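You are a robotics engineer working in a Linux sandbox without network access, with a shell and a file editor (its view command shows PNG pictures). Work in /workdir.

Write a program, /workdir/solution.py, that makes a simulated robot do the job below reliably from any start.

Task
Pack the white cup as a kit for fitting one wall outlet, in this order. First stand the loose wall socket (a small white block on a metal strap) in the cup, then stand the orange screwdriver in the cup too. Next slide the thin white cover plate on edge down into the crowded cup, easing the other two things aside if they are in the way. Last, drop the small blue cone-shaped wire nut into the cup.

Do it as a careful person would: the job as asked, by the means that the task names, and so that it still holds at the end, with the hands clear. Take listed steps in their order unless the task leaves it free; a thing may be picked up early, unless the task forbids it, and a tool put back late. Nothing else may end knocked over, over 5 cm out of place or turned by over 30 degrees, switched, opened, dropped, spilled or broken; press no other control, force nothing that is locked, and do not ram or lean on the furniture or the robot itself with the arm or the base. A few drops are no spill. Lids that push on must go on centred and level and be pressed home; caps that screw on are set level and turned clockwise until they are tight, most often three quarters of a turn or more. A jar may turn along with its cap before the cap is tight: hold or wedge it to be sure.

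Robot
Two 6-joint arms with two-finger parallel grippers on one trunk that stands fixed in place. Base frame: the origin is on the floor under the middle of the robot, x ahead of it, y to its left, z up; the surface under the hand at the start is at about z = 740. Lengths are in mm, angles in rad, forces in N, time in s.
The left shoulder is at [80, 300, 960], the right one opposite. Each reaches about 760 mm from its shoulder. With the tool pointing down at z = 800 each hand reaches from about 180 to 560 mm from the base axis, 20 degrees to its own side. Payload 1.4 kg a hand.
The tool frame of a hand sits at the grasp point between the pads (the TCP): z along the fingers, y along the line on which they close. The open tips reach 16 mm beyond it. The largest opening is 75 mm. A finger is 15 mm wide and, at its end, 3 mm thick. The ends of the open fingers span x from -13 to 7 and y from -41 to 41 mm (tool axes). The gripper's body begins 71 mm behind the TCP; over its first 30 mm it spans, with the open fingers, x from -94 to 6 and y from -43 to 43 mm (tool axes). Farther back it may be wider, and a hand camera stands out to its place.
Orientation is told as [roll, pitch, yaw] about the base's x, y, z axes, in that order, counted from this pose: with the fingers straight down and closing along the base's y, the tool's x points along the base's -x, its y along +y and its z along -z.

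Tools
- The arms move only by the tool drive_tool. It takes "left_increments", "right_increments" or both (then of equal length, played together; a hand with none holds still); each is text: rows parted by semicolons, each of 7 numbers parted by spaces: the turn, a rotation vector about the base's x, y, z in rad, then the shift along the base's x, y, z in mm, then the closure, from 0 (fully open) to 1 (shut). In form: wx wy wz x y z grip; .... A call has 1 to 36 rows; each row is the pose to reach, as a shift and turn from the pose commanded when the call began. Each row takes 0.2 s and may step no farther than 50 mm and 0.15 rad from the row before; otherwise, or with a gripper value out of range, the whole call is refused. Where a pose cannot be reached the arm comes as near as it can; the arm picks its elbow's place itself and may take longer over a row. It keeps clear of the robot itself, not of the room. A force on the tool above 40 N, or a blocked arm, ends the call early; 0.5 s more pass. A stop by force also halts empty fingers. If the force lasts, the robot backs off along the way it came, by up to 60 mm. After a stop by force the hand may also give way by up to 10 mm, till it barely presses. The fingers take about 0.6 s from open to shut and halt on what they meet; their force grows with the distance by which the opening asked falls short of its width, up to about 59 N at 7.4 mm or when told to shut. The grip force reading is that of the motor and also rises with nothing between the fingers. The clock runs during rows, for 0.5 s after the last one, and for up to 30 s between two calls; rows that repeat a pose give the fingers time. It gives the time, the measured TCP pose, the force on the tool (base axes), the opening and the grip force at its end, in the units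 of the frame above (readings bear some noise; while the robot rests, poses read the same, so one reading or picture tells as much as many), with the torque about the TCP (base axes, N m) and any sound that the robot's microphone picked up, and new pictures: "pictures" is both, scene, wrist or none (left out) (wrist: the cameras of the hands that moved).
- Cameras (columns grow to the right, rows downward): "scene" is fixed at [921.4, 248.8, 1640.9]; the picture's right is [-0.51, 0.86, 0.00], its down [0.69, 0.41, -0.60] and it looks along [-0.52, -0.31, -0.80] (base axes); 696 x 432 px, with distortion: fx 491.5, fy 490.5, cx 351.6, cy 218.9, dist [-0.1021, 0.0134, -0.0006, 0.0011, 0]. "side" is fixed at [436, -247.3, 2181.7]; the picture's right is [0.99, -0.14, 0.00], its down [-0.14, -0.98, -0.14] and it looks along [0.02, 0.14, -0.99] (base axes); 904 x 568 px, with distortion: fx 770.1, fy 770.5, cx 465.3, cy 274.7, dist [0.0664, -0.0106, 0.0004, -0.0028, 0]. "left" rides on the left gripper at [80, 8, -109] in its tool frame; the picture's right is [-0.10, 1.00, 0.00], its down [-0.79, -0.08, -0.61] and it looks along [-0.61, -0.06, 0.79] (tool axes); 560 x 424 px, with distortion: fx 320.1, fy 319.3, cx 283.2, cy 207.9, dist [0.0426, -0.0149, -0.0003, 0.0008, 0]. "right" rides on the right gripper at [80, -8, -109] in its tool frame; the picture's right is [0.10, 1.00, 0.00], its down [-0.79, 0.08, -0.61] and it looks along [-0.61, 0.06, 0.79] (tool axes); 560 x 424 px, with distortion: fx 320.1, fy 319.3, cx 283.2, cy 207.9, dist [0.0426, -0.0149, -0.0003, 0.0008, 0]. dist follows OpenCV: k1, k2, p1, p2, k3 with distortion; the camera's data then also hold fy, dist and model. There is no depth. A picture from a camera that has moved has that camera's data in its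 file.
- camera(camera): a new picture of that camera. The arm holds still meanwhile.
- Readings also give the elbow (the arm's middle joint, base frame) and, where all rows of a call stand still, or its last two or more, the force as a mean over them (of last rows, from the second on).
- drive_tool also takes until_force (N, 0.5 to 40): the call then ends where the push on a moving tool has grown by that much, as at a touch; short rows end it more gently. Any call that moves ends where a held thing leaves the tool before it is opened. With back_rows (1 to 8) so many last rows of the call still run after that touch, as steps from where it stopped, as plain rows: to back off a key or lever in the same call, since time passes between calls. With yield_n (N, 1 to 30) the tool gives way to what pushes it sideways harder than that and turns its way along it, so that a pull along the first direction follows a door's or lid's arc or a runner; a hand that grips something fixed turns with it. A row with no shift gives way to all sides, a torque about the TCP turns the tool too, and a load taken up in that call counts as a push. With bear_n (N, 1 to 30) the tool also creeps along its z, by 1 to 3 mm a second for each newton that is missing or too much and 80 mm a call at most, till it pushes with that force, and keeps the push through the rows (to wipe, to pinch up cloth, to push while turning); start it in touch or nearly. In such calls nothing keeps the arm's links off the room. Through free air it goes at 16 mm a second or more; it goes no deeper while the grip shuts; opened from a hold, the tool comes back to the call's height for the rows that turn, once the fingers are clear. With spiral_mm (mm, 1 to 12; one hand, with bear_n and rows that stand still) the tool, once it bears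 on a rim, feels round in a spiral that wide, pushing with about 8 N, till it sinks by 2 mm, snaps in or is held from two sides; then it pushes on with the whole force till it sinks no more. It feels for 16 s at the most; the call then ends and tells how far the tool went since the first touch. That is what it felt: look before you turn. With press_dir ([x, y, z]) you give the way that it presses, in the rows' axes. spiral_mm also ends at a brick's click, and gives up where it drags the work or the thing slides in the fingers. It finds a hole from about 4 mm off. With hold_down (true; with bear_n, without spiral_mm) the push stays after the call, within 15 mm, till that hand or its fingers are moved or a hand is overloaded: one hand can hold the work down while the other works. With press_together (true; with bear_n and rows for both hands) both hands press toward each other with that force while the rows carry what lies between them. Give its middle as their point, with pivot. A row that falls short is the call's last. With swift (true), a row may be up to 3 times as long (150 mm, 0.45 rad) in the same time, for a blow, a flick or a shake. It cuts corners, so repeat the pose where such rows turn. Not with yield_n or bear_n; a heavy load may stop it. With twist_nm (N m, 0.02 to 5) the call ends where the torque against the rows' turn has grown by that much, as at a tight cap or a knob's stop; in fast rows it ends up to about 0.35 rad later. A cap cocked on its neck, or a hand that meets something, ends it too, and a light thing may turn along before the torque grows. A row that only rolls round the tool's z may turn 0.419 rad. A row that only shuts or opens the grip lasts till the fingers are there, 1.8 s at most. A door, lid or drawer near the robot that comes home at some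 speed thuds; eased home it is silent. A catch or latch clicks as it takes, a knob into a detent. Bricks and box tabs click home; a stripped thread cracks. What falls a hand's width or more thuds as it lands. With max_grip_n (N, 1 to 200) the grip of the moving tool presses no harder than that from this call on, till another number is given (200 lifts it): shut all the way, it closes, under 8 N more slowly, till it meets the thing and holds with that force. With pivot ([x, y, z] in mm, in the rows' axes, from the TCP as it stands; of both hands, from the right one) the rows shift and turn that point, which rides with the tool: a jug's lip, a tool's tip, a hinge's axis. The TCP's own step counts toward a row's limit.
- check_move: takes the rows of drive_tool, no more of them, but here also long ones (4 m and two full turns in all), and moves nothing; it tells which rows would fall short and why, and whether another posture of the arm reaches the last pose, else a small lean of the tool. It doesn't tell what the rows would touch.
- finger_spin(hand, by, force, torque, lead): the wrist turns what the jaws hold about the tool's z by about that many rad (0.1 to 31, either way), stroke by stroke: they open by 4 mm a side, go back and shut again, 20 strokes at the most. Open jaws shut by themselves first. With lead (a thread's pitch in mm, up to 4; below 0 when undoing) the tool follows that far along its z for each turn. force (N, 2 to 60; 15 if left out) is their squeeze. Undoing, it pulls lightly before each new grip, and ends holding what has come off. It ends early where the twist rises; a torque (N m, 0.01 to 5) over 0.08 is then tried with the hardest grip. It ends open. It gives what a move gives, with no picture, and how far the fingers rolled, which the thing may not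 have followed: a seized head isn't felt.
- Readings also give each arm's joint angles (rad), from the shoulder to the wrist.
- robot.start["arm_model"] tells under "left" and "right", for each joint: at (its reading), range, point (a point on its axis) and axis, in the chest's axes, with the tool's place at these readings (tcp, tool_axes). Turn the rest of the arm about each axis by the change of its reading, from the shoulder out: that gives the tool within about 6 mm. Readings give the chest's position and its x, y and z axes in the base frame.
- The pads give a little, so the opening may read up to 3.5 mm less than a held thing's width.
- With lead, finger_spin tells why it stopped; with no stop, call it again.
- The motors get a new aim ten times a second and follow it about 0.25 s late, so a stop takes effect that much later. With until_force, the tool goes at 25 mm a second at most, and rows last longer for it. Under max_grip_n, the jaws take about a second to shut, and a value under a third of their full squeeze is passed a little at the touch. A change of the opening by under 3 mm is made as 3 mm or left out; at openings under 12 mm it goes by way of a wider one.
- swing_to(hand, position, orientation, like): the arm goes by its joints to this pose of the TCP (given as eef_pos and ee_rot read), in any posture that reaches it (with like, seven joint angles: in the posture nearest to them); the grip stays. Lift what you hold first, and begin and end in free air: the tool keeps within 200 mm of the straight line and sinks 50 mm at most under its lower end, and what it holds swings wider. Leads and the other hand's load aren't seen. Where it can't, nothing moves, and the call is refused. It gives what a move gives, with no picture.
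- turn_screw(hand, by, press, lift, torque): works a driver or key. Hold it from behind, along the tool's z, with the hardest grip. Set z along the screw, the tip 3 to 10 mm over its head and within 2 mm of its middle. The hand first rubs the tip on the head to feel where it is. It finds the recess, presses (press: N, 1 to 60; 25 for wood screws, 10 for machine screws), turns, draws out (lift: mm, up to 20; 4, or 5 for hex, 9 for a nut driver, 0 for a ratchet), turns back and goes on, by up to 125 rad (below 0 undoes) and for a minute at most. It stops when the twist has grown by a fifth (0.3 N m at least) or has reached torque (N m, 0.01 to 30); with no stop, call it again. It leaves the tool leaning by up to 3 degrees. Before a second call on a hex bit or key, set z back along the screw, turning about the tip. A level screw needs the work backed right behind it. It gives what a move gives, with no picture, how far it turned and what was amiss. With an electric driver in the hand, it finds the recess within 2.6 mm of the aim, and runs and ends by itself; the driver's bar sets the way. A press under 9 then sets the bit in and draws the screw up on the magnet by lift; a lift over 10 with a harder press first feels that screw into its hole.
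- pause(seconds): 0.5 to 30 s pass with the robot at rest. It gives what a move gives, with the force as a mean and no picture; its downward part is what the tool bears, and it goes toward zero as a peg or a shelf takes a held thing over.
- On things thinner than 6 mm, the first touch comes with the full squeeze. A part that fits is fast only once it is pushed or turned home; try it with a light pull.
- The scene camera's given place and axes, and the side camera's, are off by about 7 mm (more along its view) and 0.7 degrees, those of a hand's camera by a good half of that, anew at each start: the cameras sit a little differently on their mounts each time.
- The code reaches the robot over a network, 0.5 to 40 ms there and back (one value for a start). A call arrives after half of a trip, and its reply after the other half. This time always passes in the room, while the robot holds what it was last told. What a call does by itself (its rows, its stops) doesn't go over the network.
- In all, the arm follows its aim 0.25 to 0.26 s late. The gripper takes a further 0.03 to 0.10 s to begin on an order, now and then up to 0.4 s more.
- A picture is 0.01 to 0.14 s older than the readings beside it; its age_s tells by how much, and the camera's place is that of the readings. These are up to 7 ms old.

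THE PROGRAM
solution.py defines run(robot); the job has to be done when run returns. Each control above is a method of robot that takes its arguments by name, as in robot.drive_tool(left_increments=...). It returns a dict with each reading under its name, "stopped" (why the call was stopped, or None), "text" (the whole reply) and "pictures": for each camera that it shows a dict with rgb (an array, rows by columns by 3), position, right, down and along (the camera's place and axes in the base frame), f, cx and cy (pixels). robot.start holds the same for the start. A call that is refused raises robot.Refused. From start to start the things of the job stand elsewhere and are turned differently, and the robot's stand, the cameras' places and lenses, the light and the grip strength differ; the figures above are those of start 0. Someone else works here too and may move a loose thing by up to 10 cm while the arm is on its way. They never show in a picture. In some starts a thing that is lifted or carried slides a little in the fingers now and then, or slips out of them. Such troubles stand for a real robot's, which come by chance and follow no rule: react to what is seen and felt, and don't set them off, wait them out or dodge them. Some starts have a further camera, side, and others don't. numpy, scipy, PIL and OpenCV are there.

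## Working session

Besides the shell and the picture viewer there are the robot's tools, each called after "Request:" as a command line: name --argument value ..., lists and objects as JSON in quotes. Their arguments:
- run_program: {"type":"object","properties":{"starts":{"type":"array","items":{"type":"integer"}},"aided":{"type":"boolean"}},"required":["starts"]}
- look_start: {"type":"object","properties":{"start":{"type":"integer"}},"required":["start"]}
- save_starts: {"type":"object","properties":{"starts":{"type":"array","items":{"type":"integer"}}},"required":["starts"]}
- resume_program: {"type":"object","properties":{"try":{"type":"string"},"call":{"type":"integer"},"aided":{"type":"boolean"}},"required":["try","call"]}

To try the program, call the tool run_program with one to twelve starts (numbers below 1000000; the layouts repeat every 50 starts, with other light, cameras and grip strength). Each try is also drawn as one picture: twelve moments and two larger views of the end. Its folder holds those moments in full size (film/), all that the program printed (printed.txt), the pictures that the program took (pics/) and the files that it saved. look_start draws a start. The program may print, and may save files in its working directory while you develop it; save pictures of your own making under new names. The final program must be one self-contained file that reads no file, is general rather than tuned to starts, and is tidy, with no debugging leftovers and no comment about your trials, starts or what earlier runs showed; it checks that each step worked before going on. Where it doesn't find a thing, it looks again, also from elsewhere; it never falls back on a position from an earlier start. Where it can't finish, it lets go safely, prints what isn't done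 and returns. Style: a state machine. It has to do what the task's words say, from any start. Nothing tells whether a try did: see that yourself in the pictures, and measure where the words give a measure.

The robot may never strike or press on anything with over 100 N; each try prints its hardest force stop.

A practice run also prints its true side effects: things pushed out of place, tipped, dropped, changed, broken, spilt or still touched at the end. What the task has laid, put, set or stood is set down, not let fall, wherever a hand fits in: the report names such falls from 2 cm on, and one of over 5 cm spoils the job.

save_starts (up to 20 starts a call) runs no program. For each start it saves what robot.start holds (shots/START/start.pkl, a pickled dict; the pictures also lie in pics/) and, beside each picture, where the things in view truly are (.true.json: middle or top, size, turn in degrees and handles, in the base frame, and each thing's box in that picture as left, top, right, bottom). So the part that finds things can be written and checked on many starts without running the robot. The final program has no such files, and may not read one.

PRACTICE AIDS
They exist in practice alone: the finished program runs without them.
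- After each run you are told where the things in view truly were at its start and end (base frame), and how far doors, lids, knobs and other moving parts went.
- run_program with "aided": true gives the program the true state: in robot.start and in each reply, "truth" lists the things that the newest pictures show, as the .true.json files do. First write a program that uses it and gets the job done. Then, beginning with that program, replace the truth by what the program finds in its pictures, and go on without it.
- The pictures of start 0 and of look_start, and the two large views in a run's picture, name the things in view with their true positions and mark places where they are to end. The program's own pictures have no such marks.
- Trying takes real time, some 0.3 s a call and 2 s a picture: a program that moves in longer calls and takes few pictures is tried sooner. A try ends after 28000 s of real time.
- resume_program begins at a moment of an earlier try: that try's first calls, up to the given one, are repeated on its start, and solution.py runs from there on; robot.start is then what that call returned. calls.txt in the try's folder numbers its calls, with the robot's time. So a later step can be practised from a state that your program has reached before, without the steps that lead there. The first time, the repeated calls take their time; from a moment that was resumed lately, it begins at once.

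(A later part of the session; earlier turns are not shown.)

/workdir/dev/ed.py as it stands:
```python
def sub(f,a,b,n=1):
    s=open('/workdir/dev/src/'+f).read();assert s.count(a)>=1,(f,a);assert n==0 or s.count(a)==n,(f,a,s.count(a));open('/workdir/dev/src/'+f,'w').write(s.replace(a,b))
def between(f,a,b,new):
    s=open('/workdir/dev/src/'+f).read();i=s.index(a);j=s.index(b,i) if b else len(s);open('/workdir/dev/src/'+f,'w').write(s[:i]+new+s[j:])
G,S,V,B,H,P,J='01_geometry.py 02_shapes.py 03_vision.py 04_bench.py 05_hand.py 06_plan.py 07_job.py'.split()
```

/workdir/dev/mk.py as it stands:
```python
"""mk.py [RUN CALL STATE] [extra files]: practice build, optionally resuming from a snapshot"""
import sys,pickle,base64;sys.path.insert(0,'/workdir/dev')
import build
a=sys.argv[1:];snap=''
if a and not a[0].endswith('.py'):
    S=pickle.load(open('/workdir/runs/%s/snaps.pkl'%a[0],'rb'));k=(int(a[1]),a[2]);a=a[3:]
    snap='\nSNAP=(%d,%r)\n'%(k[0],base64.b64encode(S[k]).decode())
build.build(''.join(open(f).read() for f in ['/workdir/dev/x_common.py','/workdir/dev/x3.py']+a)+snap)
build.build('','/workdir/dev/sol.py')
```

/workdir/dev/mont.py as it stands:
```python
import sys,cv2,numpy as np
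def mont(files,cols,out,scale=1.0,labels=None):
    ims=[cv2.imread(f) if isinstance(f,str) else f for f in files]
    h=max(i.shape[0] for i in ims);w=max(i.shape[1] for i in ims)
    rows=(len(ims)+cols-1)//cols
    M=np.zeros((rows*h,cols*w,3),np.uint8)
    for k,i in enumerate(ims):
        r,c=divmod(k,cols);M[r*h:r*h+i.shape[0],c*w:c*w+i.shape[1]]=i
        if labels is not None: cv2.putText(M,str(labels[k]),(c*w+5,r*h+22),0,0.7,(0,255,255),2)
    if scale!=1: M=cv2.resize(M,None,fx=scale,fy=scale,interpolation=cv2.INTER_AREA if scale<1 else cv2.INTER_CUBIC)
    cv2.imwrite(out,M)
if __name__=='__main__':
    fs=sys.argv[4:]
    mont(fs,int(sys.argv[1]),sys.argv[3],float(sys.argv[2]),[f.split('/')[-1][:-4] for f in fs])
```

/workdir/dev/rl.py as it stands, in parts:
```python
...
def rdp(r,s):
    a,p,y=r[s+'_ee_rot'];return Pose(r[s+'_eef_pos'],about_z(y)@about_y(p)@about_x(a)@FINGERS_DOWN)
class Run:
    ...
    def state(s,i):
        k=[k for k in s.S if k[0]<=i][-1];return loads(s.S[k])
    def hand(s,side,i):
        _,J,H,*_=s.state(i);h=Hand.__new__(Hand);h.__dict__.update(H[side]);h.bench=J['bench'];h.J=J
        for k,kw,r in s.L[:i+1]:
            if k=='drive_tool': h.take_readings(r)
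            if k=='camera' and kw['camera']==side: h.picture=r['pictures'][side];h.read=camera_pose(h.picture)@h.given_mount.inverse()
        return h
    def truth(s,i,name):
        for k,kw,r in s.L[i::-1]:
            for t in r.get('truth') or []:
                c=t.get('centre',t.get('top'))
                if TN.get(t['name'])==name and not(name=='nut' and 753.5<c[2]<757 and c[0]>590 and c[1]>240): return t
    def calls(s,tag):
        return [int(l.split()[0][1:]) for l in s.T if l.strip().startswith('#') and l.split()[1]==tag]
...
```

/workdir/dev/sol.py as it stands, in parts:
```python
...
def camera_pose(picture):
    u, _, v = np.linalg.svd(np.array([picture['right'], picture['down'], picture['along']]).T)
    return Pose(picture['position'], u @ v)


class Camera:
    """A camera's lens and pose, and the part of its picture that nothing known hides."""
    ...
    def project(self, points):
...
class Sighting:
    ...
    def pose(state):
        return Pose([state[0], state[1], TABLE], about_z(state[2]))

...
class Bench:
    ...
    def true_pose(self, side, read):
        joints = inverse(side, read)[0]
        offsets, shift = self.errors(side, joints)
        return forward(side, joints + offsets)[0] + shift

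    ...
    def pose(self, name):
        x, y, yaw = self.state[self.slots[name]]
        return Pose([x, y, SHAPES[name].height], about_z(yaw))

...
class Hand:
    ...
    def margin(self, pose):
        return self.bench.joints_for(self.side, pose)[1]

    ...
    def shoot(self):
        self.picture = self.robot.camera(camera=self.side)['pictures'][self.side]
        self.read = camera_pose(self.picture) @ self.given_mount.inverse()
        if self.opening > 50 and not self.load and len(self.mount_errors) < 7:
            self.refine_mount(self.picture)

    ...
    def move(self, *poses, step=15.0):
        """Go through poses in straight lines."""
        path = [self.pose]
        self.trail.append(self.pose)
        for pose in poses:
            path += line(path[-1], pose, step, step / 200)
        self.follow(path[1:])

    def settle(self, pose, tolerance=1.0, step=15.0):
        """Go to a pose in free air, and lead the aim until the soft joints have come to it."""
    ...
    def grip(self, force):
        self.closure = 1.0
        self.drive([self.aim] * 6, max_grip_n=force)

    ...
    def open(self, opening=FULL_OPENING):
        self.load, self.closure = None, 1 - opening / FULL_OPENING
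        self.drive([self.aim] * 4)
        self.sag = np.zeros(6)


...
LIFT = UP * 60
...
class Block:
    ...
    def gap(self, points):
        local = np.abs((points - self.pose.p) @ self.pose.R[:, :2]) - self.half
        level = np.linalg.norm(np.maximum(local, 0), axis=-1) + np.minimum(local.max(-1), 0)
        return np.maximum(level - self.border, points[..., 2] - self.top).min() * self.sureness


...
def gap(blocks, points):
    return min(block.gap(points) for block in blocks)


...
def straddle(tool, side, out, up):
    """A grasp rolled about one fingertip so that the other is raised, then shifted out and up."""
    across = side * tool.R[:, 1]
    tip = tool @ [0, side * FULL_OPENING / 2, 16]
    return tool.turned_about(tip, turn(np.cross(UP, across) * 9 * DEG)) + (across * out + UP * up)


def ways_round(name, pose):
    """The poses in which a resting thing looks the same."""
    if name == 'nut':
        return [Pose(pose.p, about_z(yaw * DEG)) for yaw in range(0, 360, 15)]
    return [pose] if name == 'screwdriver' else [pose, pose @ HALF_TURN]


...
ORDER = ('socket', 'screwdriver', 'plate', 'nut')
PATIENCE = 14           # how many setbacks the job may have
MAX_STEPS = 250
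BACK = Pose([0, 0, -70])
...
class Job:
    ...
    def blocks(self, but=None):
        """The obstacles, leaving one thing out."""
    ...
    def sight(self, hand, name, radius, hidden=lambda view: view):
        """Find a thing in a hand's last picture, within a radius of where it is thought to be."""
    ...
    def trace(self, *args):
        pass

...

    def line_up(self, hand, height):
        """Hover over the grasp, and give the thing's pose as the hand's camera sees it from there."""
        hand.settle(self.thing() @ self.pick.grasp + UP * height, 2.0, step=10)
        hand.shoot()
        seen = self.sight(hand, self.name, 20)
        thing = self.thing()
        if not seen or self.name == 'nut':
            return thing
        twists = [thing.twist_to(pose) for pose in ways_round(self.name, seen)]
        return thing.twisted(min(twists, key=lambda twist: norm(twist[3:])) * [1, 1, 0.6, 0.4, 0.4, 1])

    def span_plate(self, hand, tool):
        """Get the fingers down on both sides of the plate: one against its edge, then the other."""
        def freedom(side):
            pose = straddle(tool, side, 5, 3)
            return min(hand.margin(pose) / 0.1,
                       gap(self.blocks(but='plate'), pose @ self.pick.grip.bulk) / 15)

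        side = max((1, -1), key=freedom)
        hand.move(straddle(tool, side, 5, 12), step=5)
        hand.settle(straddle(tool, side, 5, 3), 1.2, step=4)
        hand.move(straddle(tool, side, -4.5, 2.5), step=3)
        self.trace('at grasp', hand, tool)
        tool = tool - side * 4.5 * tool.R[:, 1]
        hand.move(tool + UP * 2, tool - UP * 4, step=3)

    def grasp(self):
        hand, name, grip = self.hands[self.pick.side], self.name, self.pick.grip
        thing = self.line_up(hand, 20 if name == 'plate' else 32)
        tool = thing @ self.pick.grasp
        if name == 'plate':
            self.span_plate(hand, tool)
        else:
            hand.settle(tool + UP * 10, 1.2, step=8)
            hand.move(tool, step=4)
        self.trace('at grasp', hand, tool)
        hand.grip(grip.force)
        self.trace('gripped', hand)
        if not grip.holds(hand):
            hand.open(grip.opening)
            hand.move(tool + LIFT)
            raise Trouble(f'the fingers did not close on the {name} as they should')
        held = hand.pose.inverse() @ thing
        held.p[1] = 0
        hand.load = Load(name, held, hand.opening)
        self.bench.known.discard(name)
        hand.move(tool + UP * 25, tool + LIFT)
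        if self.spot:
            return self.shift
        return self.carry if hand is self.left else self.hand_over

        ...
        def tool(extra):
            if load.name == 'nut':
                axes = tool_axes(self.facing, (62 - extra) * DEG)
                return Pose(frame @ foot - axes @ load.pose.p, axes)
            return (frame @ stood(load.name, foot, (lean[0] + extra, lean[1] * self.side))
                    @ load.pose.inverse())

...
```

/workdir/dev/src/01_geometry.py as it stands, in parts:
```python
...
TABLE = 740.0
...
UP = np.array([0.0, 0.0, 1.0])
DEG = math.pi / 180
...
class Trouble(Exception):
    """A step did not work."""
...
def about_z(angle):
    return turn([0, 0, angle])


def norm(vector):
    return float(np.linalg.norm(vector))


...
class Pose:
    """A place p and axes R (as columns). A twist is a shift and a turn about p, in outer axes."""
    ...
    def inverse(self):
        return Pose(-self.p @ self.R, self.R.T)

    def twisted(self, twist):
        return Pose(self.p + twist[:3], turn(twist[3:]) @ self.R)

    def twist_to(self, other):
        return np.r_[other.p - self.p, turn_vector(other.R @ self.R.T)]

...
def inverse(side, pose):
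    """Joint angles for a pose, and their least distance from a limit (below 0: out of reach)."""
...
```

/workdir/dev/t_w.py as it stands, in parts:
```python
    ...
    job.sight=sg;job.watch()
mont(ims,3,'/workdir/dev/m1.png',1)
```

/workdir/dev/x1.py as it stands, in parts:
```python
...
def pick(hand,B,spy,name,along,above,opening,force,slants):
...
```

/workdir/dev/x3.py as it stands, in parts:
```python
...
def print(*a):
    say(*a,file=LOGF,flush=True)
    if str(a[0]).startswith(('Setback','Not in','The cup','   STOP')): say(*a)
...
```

```bash
cd /workdir; cat > dev/t_sp.py <<'EOF'
"""t_sp.py RUN...: finger tips in the plate's frame through each plate grasp"""
exec(open('/workdir/dev/rl.py').read())
for run in sys.argv[1:]:
    R=Run(run)
    starts=[int(l.split()[0]) for l in R.T if len(l.split())==4 and l.split()[2]=='grasp' and l.split()[3]=='plate']
    for a in starts:
        b=min(c for c in R.calls('gripped') if c>a);J=R.state(b+2)[1];side=R.state(a)[1]['pick'].side
        cam=max(i for i in range(a,b) if R.L[i][0]=='camera')
        t0=R.truth(cam,'plate');P0=Pose([*t0['centre'][:2],TABLE],about_z(t0['yaw']*DEG));print(run,a,side,'end opening',R.L[b][2][side+'_opening'])
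        for i in range(cam+1,b+1):
            r=R.L[i][2];T=J['bench'].true_pose(side,rdp(r,side));tips=P0.inverse()@(T@np.array([[0,s*r[side+'_opening']/2,16] for s in(1,-1)]));t=R.truth(i,'plate')
            print('   ',i,'tips y',tips[:,1].round(1),'z',tips[:,2].round(1),'x',tips[0,0].round(),'plate',(P0.inverse()@t['centre'])[:2].round(1),t['yaw']-t0['yaw'],'f',(P0.R.T@r[side+'_ft_force']).round())
EOF
python3 dev/t_sp.py 026_start5 026_start26 | cut -c1-120
```

```text
026_start5 114 right end opening 0.0
    118 tips y [1.  1.8] z [12.7 23.9] x -44.0 plate [0. 0.] 0.0 f [ 3. -6.  1.]
    119 tips y [1.6 2.4] z [ 5.1 16.3] x -45.0 plate [0. 0.] 0.0 f [ 1. -1.  3.]
    120 tips y [0.3 1.1] z [ 4.2 15.6] x -44.0 plate [0. 0.] 0.0 f [-3.  5. -1.]
    121 tips y [0.8 1.8] z [ 3. 14.] x -41.0 plate [0. 0.] 0.0 f [-4.  7. -1.]
    122 tips y [0.9 1.7] z [6.8 6.8] x -38.0 plate [ 4.5 -0. ] 0.0 f [-3.  5.  6.]
    123 tips y [2.4 2.4] z [7.3 7.3] x 1.0 plate [5.8 0.4] 0.0 f [ 2. -4.  6.]
026_start5 131 right end opening 69.0
    135 tips y [-1.2 -1.8] z [12.  23.3] x -43.0 plate [0. 0.] 0.0 f [ 3. -4.  0.]
    136 tips y [-1.3 -1.7] z [ 2.4 13.9] x -43.0 plate [0. 0.] 0.0 f [ 3. -6.  1.]
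    137 tips y [ 0.2 -0.4] z [ 2.7 14. ] x -43.0 plate [0. 0.] 0.0 f [ 0.  0. -1.]
    138 tips y [ 0.2 -0.4] z [ 3.  14.6] x -43.0 plate [0. 0.] 0.0 f [ 1. -0.  0.]
    139 tips y [2.  1.3] z [ 2.8 14.2] x -35.0 plate [0. 0.] 0.0 f [-2.  4. -2.]
    140 tips y [2.2 1.5] z [1.5 1.4] x -35.0 plate [0. 0.] 0.0 f [-2.  3.  4.]
    141 tips y [2.5 1.8] z [1.6 1.2] x -33.0 plate [1.3 0.4] -1.0 f [-0. -1.  4.]
026_start5 152 left end opening 0.0
    157 tips y [-42.4 -42.1] z [26.5 16. ] x 34.0 plate [0. 0.] 0.0 f [ 4. -2. -2.]
    158 tips y [-43.9 -43.6] z [20.   8.9] x 36.0 plate [0. 0.] 0.0 f [-4.  3.  2.]
    159 tips y [-44.8 -45.1] z [19.5  8.7] x 35.0 plate [0. 0.] 0.0 f [-1.  1.  1.]
    160 tips y [-43.1 -43.4] z [17.1  6.3] x 32.0 plate [0. 0.] 0.0 f [ 7. -5. -5.]
    161 tips y [-44.9 -45.2] z [20.6  9.6] x 34.0 plate [0. 0.] 0.0 f [-1.  1. -1.]
    162 tips y [-45.5 -45.8] z [20.5  9.2] x 35.0 plate [0. 0.] 0.0 f [ 5. -3. -1.]
    163 tips y [-45.6 -46.3] z [22.2 10.6] x 42.0 plate [0. 0.] 0.0 f [-4.  3.  1.]
    164 tips y [-44.7 -45.1] z [9.2 9.4] x 44.0 plate [0.5 1.3] 0.0 f [-2.  3.  3.]
    165 tips y [-43.7 -43.7] z [9.5 9.5] x 7.0 plate [9.  4.4] 2.0 f [-3.  0.  2.]
026_start5 172 left end opening 0.0
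    176 tips y [-44.7 -44.8] z [24.7 14.3] x 32.0 plate [0. 0.] 0.0 f [ 2. -0. -2.]
    177 tips y [-46.3 -46.5] z [17.1  6.2] x 33.0 plate [0. 0.] 0.0 f [1. 0. 2.]
    178 tips y [-44.6 -45.3] z [18.6  7.9] x 31.0 plate [0. 0.] 0.0 f [ 2. -2. -2.]
    179 tips y [-46.6 -47. ] z [18.3  7.2] x 33.0 plate [0. 0.] 0.0 f [-1.  2. -1.]
    180 tips y [-43.1 -43.6] z [18.4  7.9] x 32.0 plate [0. 0.] 0.0 f [ 3. -3. -2.]
    181 tips y [-46.9 -47.3] z [19.9  8. ] x 34.0 plate [0. 0.] 0.0 f [ 4. -3. -3.]
    182 tips y [-45.2 -45.8] z [21.2 10. ] x 41.0 plate [0.9 0.5] 1.0 f [-5.  2.  2.]
    183 tips y [-44.9 -45.3] z [9.4 9.5] x 44.0 plate [1.7 1. ] 1.0 f [-3.  0.  4.]
    184 tips y [-44.3 -44.3] z [9.4 9.4] x 7.0 plate [8.8 2.8] 2.0 f [-0. -1.  3.]
026_start5 191 left end opening 69.0
    194 tips y [-47.2 -46.8] z [15.9 28.6] x 43.0 plate [0. 0.] 0.0 f [-10.   4.   2.]
    195 tips y [-46.4 -46. ] z [ 7.9 20.6] x 42.0 plate [0. 0.] 0.0 f [-4.  1.  2.]
    196 tips y [-46.7 -45.9] z [ 6.  19.2] x 33.0 plate [0. 0.] -1.0 f [ 6. -2. -2.]
    197 tips y [-46.2 -45.7] z [4.1 5.5] x 32.0 plate [0. 0.] -1.0 f [ 2. -2.  2.]
    198 tips y [-46.3 -45.7] z [4.1 5.1] x 29.0 plate [-1.9  1.2] -1.0 f [ 1. -1.  2.]
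026_start26 143 right end opening 69.2
    147 tips y [0.6 0.9] z [10.3 21.5] x 46.0 plate [0. 0.] 0.0 f [-6. -3. -2.]
    148 tips y [3.3 3.6] z [ 2.3 13.3] x 48.0 plate [0. 0.] 0.0 f [2. 2. 2.]
    149 tips y [0.3 0.7] z [ 2.9 14.7] x 44.0 plate [0. 0.] 0.0 f [-2. -1. -0.]
    150 tips y [0.  0.6] z [ 2.6 14.8] x 43.0 plate [0. 0.] 0.0 f [-4. -3. -1.]
    151 tips y [0.7 1.3] z [ 2.7 14.7] x 44.0 plate [0. 0.] 0.0 f [-0. -1. -2.]
    152 tips y [0.8 1.6] z [ 2.4 14.5] x 36.0 plate [0. 0.] 0.0 f [6. 4. 2.]
    153 tips y [-0.3  0.5] z [0.  0.4] x 35.0 plate [-1.  -0.1] 0.0 f [2. 0. 3.]
    154 tips y [-0.   0.7] z [0.1 0.3] x 33.0 plate [-2.  -0.1] 0.0 f [-1. -2.  3.]
026_start26 164 left end opening 69.2
    167 tips y [49.9 48.5] z [18.3 31. ] x -40.0 plate [0. 0.] 0.0 f [12. -3.  2.]
    168 tips y [48.9 48. ] z [10.9 23.2] x -42.0 plate [0. 0.] 0.0 f [ 4. -1.  1.]
    169 tips y [48.8 47.7] z [ 8.4 21.3] x -41.0 plate [0. 0.] 0.0 f [ 3. -0.  1.]
    170 tips y [50.5 48.9] z [ 8.5 20.1] x -36.0 plate [0. 0.] 0.0 f [-10.   3.  -2.]
    171 tips y [48.1 46.5] z [7.7 8.5] x -34.0 plate [0. 0.] 0.0 f [-4.  2.  3.]
    172 tips y [48.3 46.7] z [7.8 8.2] x -32.0 plate [0. 0.] -1.0 f [-4.  1.  3.]
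026_start26 180 left end opening 68.9
    183 tips y [47.7 46.9] z [19.4 32. ] x -41.0 plate [0. 0.] 0.0 f [13. -3.  2.]
    184 tips y [48.5 47.4] z [10.3 23.1] x -42.0 plate [0. 0.] 0.0 f [ 0. -1.  0.]
    185 tips y [48.5 47.5] z [ 8.5 20.4] x -43.0 plate [0. 0.] 0.0 f [-8.  1. -2.]
    186 tips y [48.1 47.1] z [ 7.9 20.3] x -42.0 plate [0. 0.] 0.0 f [-2. -0. -1.]
    187 tips y [47.6 46.6] z [ 7.7 21. ] x -38.0 plate [0. 0.] 0.0 f [ 8. -1.  2.]
    188 tips y [48.9 48. ] z [10.  22.7] x -41.0 plate [0. 0.] 0.0 f [-3.  1. -0.]
    189 tips y [48.9 47.9] z [ 8.8 21.6] x -32.0 plate [ 0.8 -0.5] -1.0 f [-7.  1. -2.]
    190 tips y [48.8 48.2] z [7.6 8.5] x -31.0 plate [ 2.2 -0.3] -1.0 f [ 5. -1.  3.]
    191 tips y [48.  47.3] z [7.7 8.3] x -28.0 plate [ 4.2 -2.7] 0.0 f [ 2. -1.  3.]
```

```bash
cd /workdir; grep -c "grasp [a-z]*$" runs/02[356]_*/trace.txt | tr '\n' ' '; echo; grep -A3 "MISS" runs/02[356]_*/trace.txt | grep "MISS" | grep -v "026_start35" | sed 's/  */ /g' | cut -c6-110 | awk '{print $1,$2,$4,$5,$6,$7}' | grep -v " 40 " | head -30; echo; for r in runs/026_*; do echo $r; grep -E " (down|inspect|h25) " $r/trace.txt | grep "#" | sed -e 's/cup err/ce/; s/  */ /g; s/\[ /[/g' | cut -d'|' -f1,2 | cut -c1-120; done
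```

```text
runs/023_start22/trace.txt:2 runs/023_start4/trace.txt:5 runs/023_start5/trace.txt:6 runs/025_start0/trace.txt:5 runs/025_start22/trace.txt:4 runs/025_start4/trace.txt:7 runs/025_start7/trace.txt:4 runs/026_start0/trace.txt:6 runs/026_start13/trace.txt:5 runs/026_start26/trace.txt:9 runs/026_start33/trace.txt:5 runs/026_start35/trace.txt:4 runs/026_start37/trace.txt:6 runs/026_start4/trace.txt:6 runs/026_start5/trace.txt:9 
023_start22/trace.txt: #46 screwdriver 140 ['0.36', '0.31']
023_start22/trace.txt: #48 screwdriver 140 ['0.45', '0.29']
023_start22/trace.txt: #93 cup 140 ['0.13', '0.05']
023_start22/trace.txt: #95 cup 140 ['0.12', '0.12']
023_start22/trace.txt: #100 cup 140 ['0.10', '0.05']
023_start22/trace.txt: #102 cup 140 ['0.14', '0.11']
023_start22/trace.txt: #104 cup 140 ['0.13', '0.13']
023_start22/trace.txt: #106 cup 140 ['0.15', '0.10']
023_start22/trace.txt: #124 cup 140 ['0.12', '0.11']
023_start22/trace.txt: #126 cup 140 ['0.10', '0.07']
023_start22/trace.txt: #144 cup 140 ['0.15', '0.06']
023_start22/trace.txt: #146 cup 140 ['0.07'] 
023_start4/trace.txt: #105 plate 140 ['0.31', '0.26']
023_start4/trace.txt: #156 plate 140 ['0.33', '0.32']
023_start4/trace.txt: #158 plate 140 ['0.34', '0.28']
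023_start5/trace.txt: #62 screwdriver 140 ['0.50', '0.40']
025_start7/trace.txt: #97 plate 140 ['0.91', '0.91']
026_start33/trace.txt: #174 nut 140 [] 
026_start33/trace.txt: #176 nut 140 [] 
026_start4/trace.txt: #15 socket 20 ['0.23', '0.23']

runs/026_start0
 #56 down foot [12 -3 -1] mid [24 -3 50] ce [3.6 0.4] | soc [22 -2 51] t86
 #61 inspect 0.65/0.30 mid [25. -3. 52.] lean [2. 1.] ce [4.8 0.1] | soc [22 -2 51] t86
 #104 down foot [-8 -30 5] mid [7 15 96] ce [4.1 2. ] | scr [10 17 92] t94 h[13 40 144] b81 
 #109 inspect 0.84/0.63 mid [10. 16. 90.] lean [12. 28.] ce [3.5 2.1] | scr [10 16 88] t99 h[14 41 138] b80 
 #160 h25 foot [-7 1 25] mid [-9 1 82] ce [-0. 2.2] | pla [-10 0 83] t91 
 #162 down foot [-4 2 6] mid [-6 1 63] ce [-1.4 2.6] | pla [-8 1 62] t92 
 #167 inspect 0.66/0.19 mid [-8. 0. 56.] lean [-1. -0.] ce [0.9 0.8] | pla [-7 1 57] t92 
 #188 down foot [-25 -3 123] mid [-25 -3 123] ce [0.8 2.6] | nut [-22 -5 123] t26 
 #193 inspect None ce [0.7 0.9] | nut [-23 7 6] t101 
runs/026_start13
 #32 down foot [18 -1 0] mid [27 -1 51] ce [-0.7 1.2] | soc [22 -2 52] t87
 #37 inspect 0.81/0.29 mid [24. -1. 52.] lean [2. -1.] ce [2.8 -0.7] | soc [22 -3 52] t87
 #79 down foot [-3 -28 5] mid [10 17 95] ce [1. 1.3] | scr [10 11 92] t90 h[12 37 142] b86 
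 #84 inspect 0.79/0.48 mid [10. 16. 91.] lean [7. 28.] ce [1.7 1.5] | scr [10 14 89] t89 h[13 42 138] b83 
 #135 h25 foot [-5 -1 26] mid [-7 -1 83] ce [-1.1 1.5] | pla [-10 0 81] t92 
 #137 down foot [2 0 9] mid [-1 0 66] ce [-5.2 1. ] | pla [-8 -1 64] t93 
 #142 inspect 0.59/0.13 mid [-11. 0. 56.] lean [-7. -0.] ce [2.4 1.8] | pla [-12 0 57] t97 
 #168 down foot [3 -21 124] mid [3 -21 124] ce [1.9 1.1] | nut [2 -20 126] t26 
 #173 inspect None ce [2.4 2.3] | nut [10 -26 12] t0 
runs/026_start26
 #89 down foot [15 -2 -1] mid [25 -2 51] ce [-2.2 -0.6] | soc [22 -2 53] t88
 #94 inspect 0.64/0.27 mid [21. -2. 47.] lean [17. -1.] ce [3.1 -1.9] | soc [23 -2 52] t87
 #133 down foot [-7 -30 3] mid [7 15 93] ce [4. -1.4] | scr [11 13 92] t91 h[16 37 143] b79 
 #138 inspect 0.83/0.51 mid [10. 16. 91.] lean [10. 27.] ce [5.2 -0.1] | scr [12 13 89] t91 h[18 41 139] b78 
 #213 h25 foot [-5 0 27] mid [-7 0 84] ce [1.7 -1.1] | pla [-8 -2 85] t92 
 #215 down foot [-5 -1 5] mid [-6 -1 62] ce [-1. -0.3] | pla [-10 -1 64] t92 
 #220 inspect 0.60/0.21 mid [-5. -1. 56.] lean [-0. 2.] ce [2.7 -1.7] | pla [-6 0 57] t91 
 #245 down foot [-25 -4 122] mid [-25 -4 122] ce [2. -1.7] | nut [-27 -8 124] t26 
 #250 inspect None ce [2.1 -1.7] | nut [-18 -8 12] t0 
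runs/026_start33
 #35 down foot [17 -3 0] mid [26 -3 52] ce [-3.7 -0.9] | soc [22 -1 52] t87
 #40 inspect 0.58/0.29 mid [21. -2. 47.] lean [18. -1.] ce [2.1 1.4] | soc [23 -2 52] t87
 #83 down foot [-7 -29 5] mid [7 16 95] ce [2.4 1.9] | scr [12 17 91] t95 h[15 41 142] b83 
 #88 inspect 0.80/0.52 mid [7. 19. 91.] lean [5. 28.] ce [1.3 1.6] | scr [8 15 89] t86 h[10 43 138] b86 
 #137 h25 foot [-8 -1 24] mid [-10 -1 81] ce [0.3 2.1] | pla [-10 -1 80] t91 
 #139 down foot [-3 -3 8] mid [-5 -3 65] ce [-3.3 2.7] | pla [-9 -1 64] t91 
 #144 inspect 0.55/0.13 mid [-9. 0. 55.] lean [-8. -0.] ce [2.3 1. ] | pla [-12 0 57] t96 
 #164 down foot [3 -20 123] mid [3 -20 123] ce [2.3 1.4] | nut [5 -17 126] t27 
 #169 inspect None ce [2.4 4.7] | nut [5 -29 30] t92 
runs/026_start35
runs/026_start37
 #47 down foot [17 -1 0] mid [26 -1 51] ce [0.6 0.8] | soc [21 -1 52] t88
 #52 inspect 0.63/0.29 mid [21. -1. 48.] lean [17. -1.] ce [1. 1.1] | soc [22 -1 52] t87
 #95 down foot [-3 -25 3] mid [10 19 94] ce [2.8 0.1] | scr [11 16 91] t95 h[13 41 142] b84 
 #100 inspect 0.79/0.49 mid [14. 16. 90.] lean [13. 28.] ce [2.7 0.9] | scr [11 15 88] t101 h[15 41 138] b80 
 #156 h25 foot [-6 1 26] mid [-8 1 83] ce [1.3 1.2] | pla [-9 -1 82] t92 
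 #158 down foot [1 0 10] mid [-2 0 67] ce [-0.9 1.3] | pla [-6 -1 66] t93 
 #163 inspect 0.50/0.20 mid [-5. 2. 57.] lean [-3. -3.] ce [1.8 1. ] | pla [-5 0 57] t92 
 #186 down foot [-26 -3 123] mid [-26 -3 123] ce [1.9 0.8] | nut [-24 -6 125] t27 
 #191 inspect None ce [2.2 1.3] | nut [-20 11 6] t101 
runs/026_start4
 #63 down foot [20 2 1] mid [29 2 53] ce [-3. -0.8] | soc [21 2 52] t88
 #68 inspect 0.65/0.29 mid [25. 3. 52.] lean [2. -1.] ce [4.6 1.3] | soc [21 2 52] t87
 #109 down foot [-1 25 5] mid [10 -18 96] ce [1.3 2.4] | scr [13 -17 93] t94 h[14 -42 143] b-87 
 #114 inspect 0.77/0.66 mid [10. -16. 88.] lean [3. -28.] ce [2.7 2.7] | scr [10 -14 90] t88 h[10 -43 138] b-90 
 #150 h25 foot [-5 -1 25] mid [-7 -1 82] ce [1.9 2.6] | pla [-8 -1 82] t91 
 #152 down foot [-2 -1 4] mid [-4 0 61] ce [-0.3 2.9] | pla [-7 0 61] t91 
 #157 inspect 0.57/0.13 mid [-12. -1. 56.] lean [-6. 1.] ce [3.1 1.1] | pla [-12 0 57] t97 
 #184 down foot [2 22 122] mid [2 22 122] ce [2. 2.8] | nut [2 22 124] t28 
 #189 inspect None ce [2.6 1.7] | nut [11 27 13] t163 
runs/026_start5
 #56 down foot [14 -2 0] mid [24 -2 52] ce [0.9 1. ] | soc [21 -2 52] t88
 #61 inspect 0.61/0.29 mid [23. -1. 50.] lean [7. -2.] ce [2.6 1.3] | soc [21 -2 52] t87
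 #104 down foot [-5 -27 5] mid [8 18 95] ce [1.6 2.4] | scr [9 14 92] t95 h[14 39 142] b80 
 #109 inspect 0.77/0.52 mid [9. 16. 91.] lean [11. 28.] ce [2.1 0.9] | scr [9 14 89] t96 h[15 41 138] b79 
 #218 h25 foot [-6 0 25] mid [-8 0 82] ce [-1.6 1.2] | pla [-11 0 82] t92 
 #220 down foot [-1 2 9] mid [-4 2 65] ce [-2.9 1.7] | pla [-9 0 65] t93 
 #225 inspect 0.65/0.19 mid [-6. 1. 56.] lean [-2. -1.] ce [-0.6 1.5] | pla [-7 0 57] t92 
 #248 down foot [-24 -4 123] mid [-24 -4 123] ce [-0.3 1.8] | nut [-21 -7 126] t27 
 #253 inspect None ce [-0.6 1.2] | nut [-26 -9 12] t0 
```

```bash
cd /workdir; cat > /tmp/a.py <<'EOF'
exec(open('/workdir/dev/rl.py').read())
R=Run('026_start35')
print(R.truth(126,'socket')); print(R.truth(10,'socket'))
ims=[]
for i,(k,kw,r) in enumerate(R.L):
    if k=='camera' and i>72 and i<112:
        pic=r['pictures'][kw['camera']];c=Camera(pic,camera_pose(pic));t=R.truth(i,'socket');p=c.project(np.array(t['centre'],float));d=norm(c.pose.p-t['centre']);h=int(90*c.focal[0]/d)
        if 0<p[0]<pic['rgb'].shape[1] and 0<p[1]<pic['rgb'].shape[0]:
            a=cv2.getRectSubPix(pic['rgb'],(2*h,2*h),tuple(map(float,p)));a=(255*(a[...,::-1]/255)**.7).astype(np.uint8);a=cv2.resize(a,(320,320),interpolation=cv2.INTER_CUBIC);cv2.putText(a,'%d %s'%(i,kw['camera']),(3,14),0,.5,(0,255,255));ims.append(a)
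print(len(ims));ims=ims[:8]
while len(ims)%4: ims.append(ims[0]*0)
cv2.imwrite('/workdir/dev/m1.png',np.vstack([np.hstack(ims[i:i+4]) for i in range(0,len(ims),4)]))
EOF
python3 /tmp/a.py
```

```text
{'name': 'unfitted wall receptacle', 'centre': [435.0, 145.0, 756.0], 'size': [33.0, 104.0, 25.0], 'yaw': 147.0, 'tilt': 90, 'foot_top_z': [740.0, 773.0]}
{'name': 'unfitted wall receptacle', 'centre': [459.0, 255.0, 752.0], 'size': [33.0, 104.0, 25.0], 'yaw': -31.0, 'tilt': 0, 'foot_top_z': [740.0, 765.0]}
14
```

View /workdir/dev/m1.png

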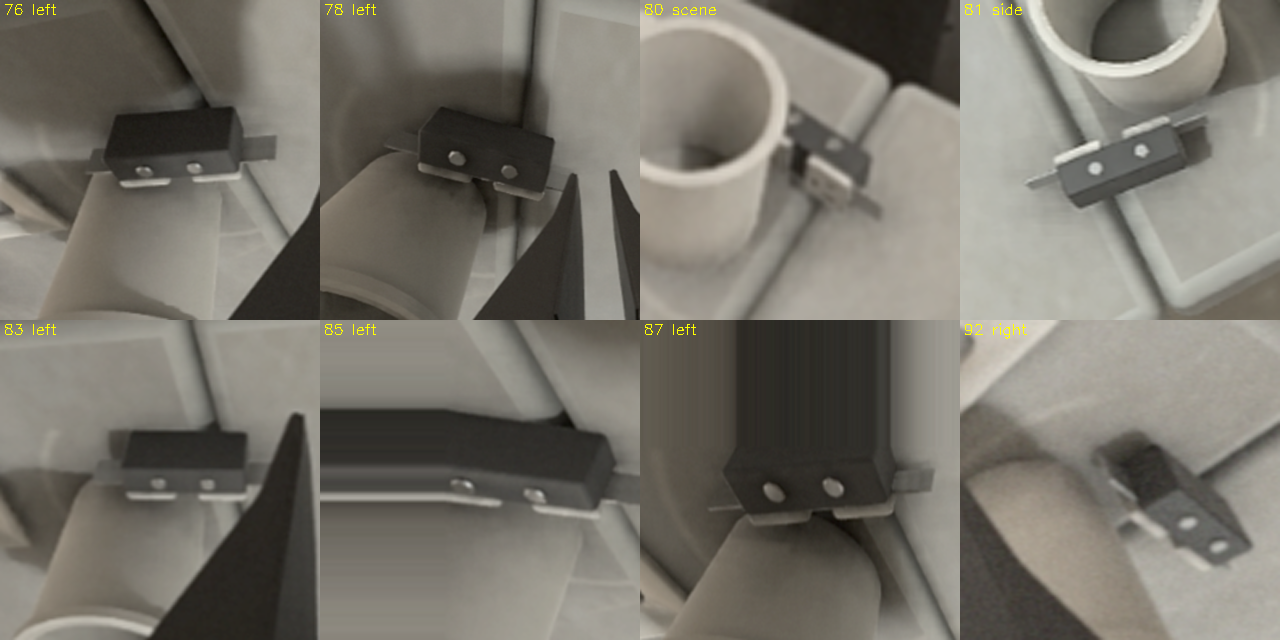

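```bash
cd /workdir; cat > /tmp/e.py <<'EOF'
exec(open('/workdir/dev/ed.py').read())
between(J,'    def line_up(self, hand, height):','    def grasp(self):','''    def line_up(self, hand, height):
        """Hover over the grasp, and give the thing's pose as the hand's camera sees it from there."""
        hand.settle(self.thing() @ self.pick.grasp + UP * height, 2.0, step=10)
        hand.shoot()
        seen = self.sight(hand, self.name, 20)
        thing = self.thing()
        if not seen or norm(thing.p - self.pick.thing.p) > 25:
            hand.move(hand.pose + LIFT)
            raise Trouble(f'the {self.name} is not where it was')
        if self.name == 'nut':
            return thing
        twists = [thing.twist_to(pose) for pose in ways_round(self.name, seen)]
        return thing.twisted(min(twists, key=lambda twist: norm(twist[3:])) * [1, 1, 0.6, 0.4, 0.4, 1])

    def span_plate(self, hand, tool):
        """Get the fingers down on both sides of the plate: one slides up to its edge, then the other."""
        def freedom(side):
            pose = straddle(tool, side, 6, 0)
            return min(hand.margin(pose) / 0.1,
                       gap(self.blocks(but='plate'), pose @ self.pick.grip.bulk) / 15)

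        side = max((1, -1), key=freedom)
        across = side * tool.R[:, 1]
        hand.settle(straddle(tool, side, 6, 10), 2.0, step=5)
        hand.move(straddle(tool, side, 6, 0), step=3)
        for out in (-5, -8, -11):
            hand.move(straddle(tool, side, out, -0.5), step=3)
            self.trace('at grasp', hand, straddle(tool, side, 0, 0))
            if (hand.pose.p - straddle(tool, side, -1, 0).p) @ across < 0:
                break
        hand.move(*(tool + across * out + UP * up for up in (1, -4)), step=3)

''')
sub(J,"PATIENCE = 14 ","PATIENCE = 18 ")
sub(J,"MAX_STEPS = 250","MAX_STEPS = 300")
EOF
python3 /tmp/e.py; python3 dev/mk.py
```

```text
(no output)
```

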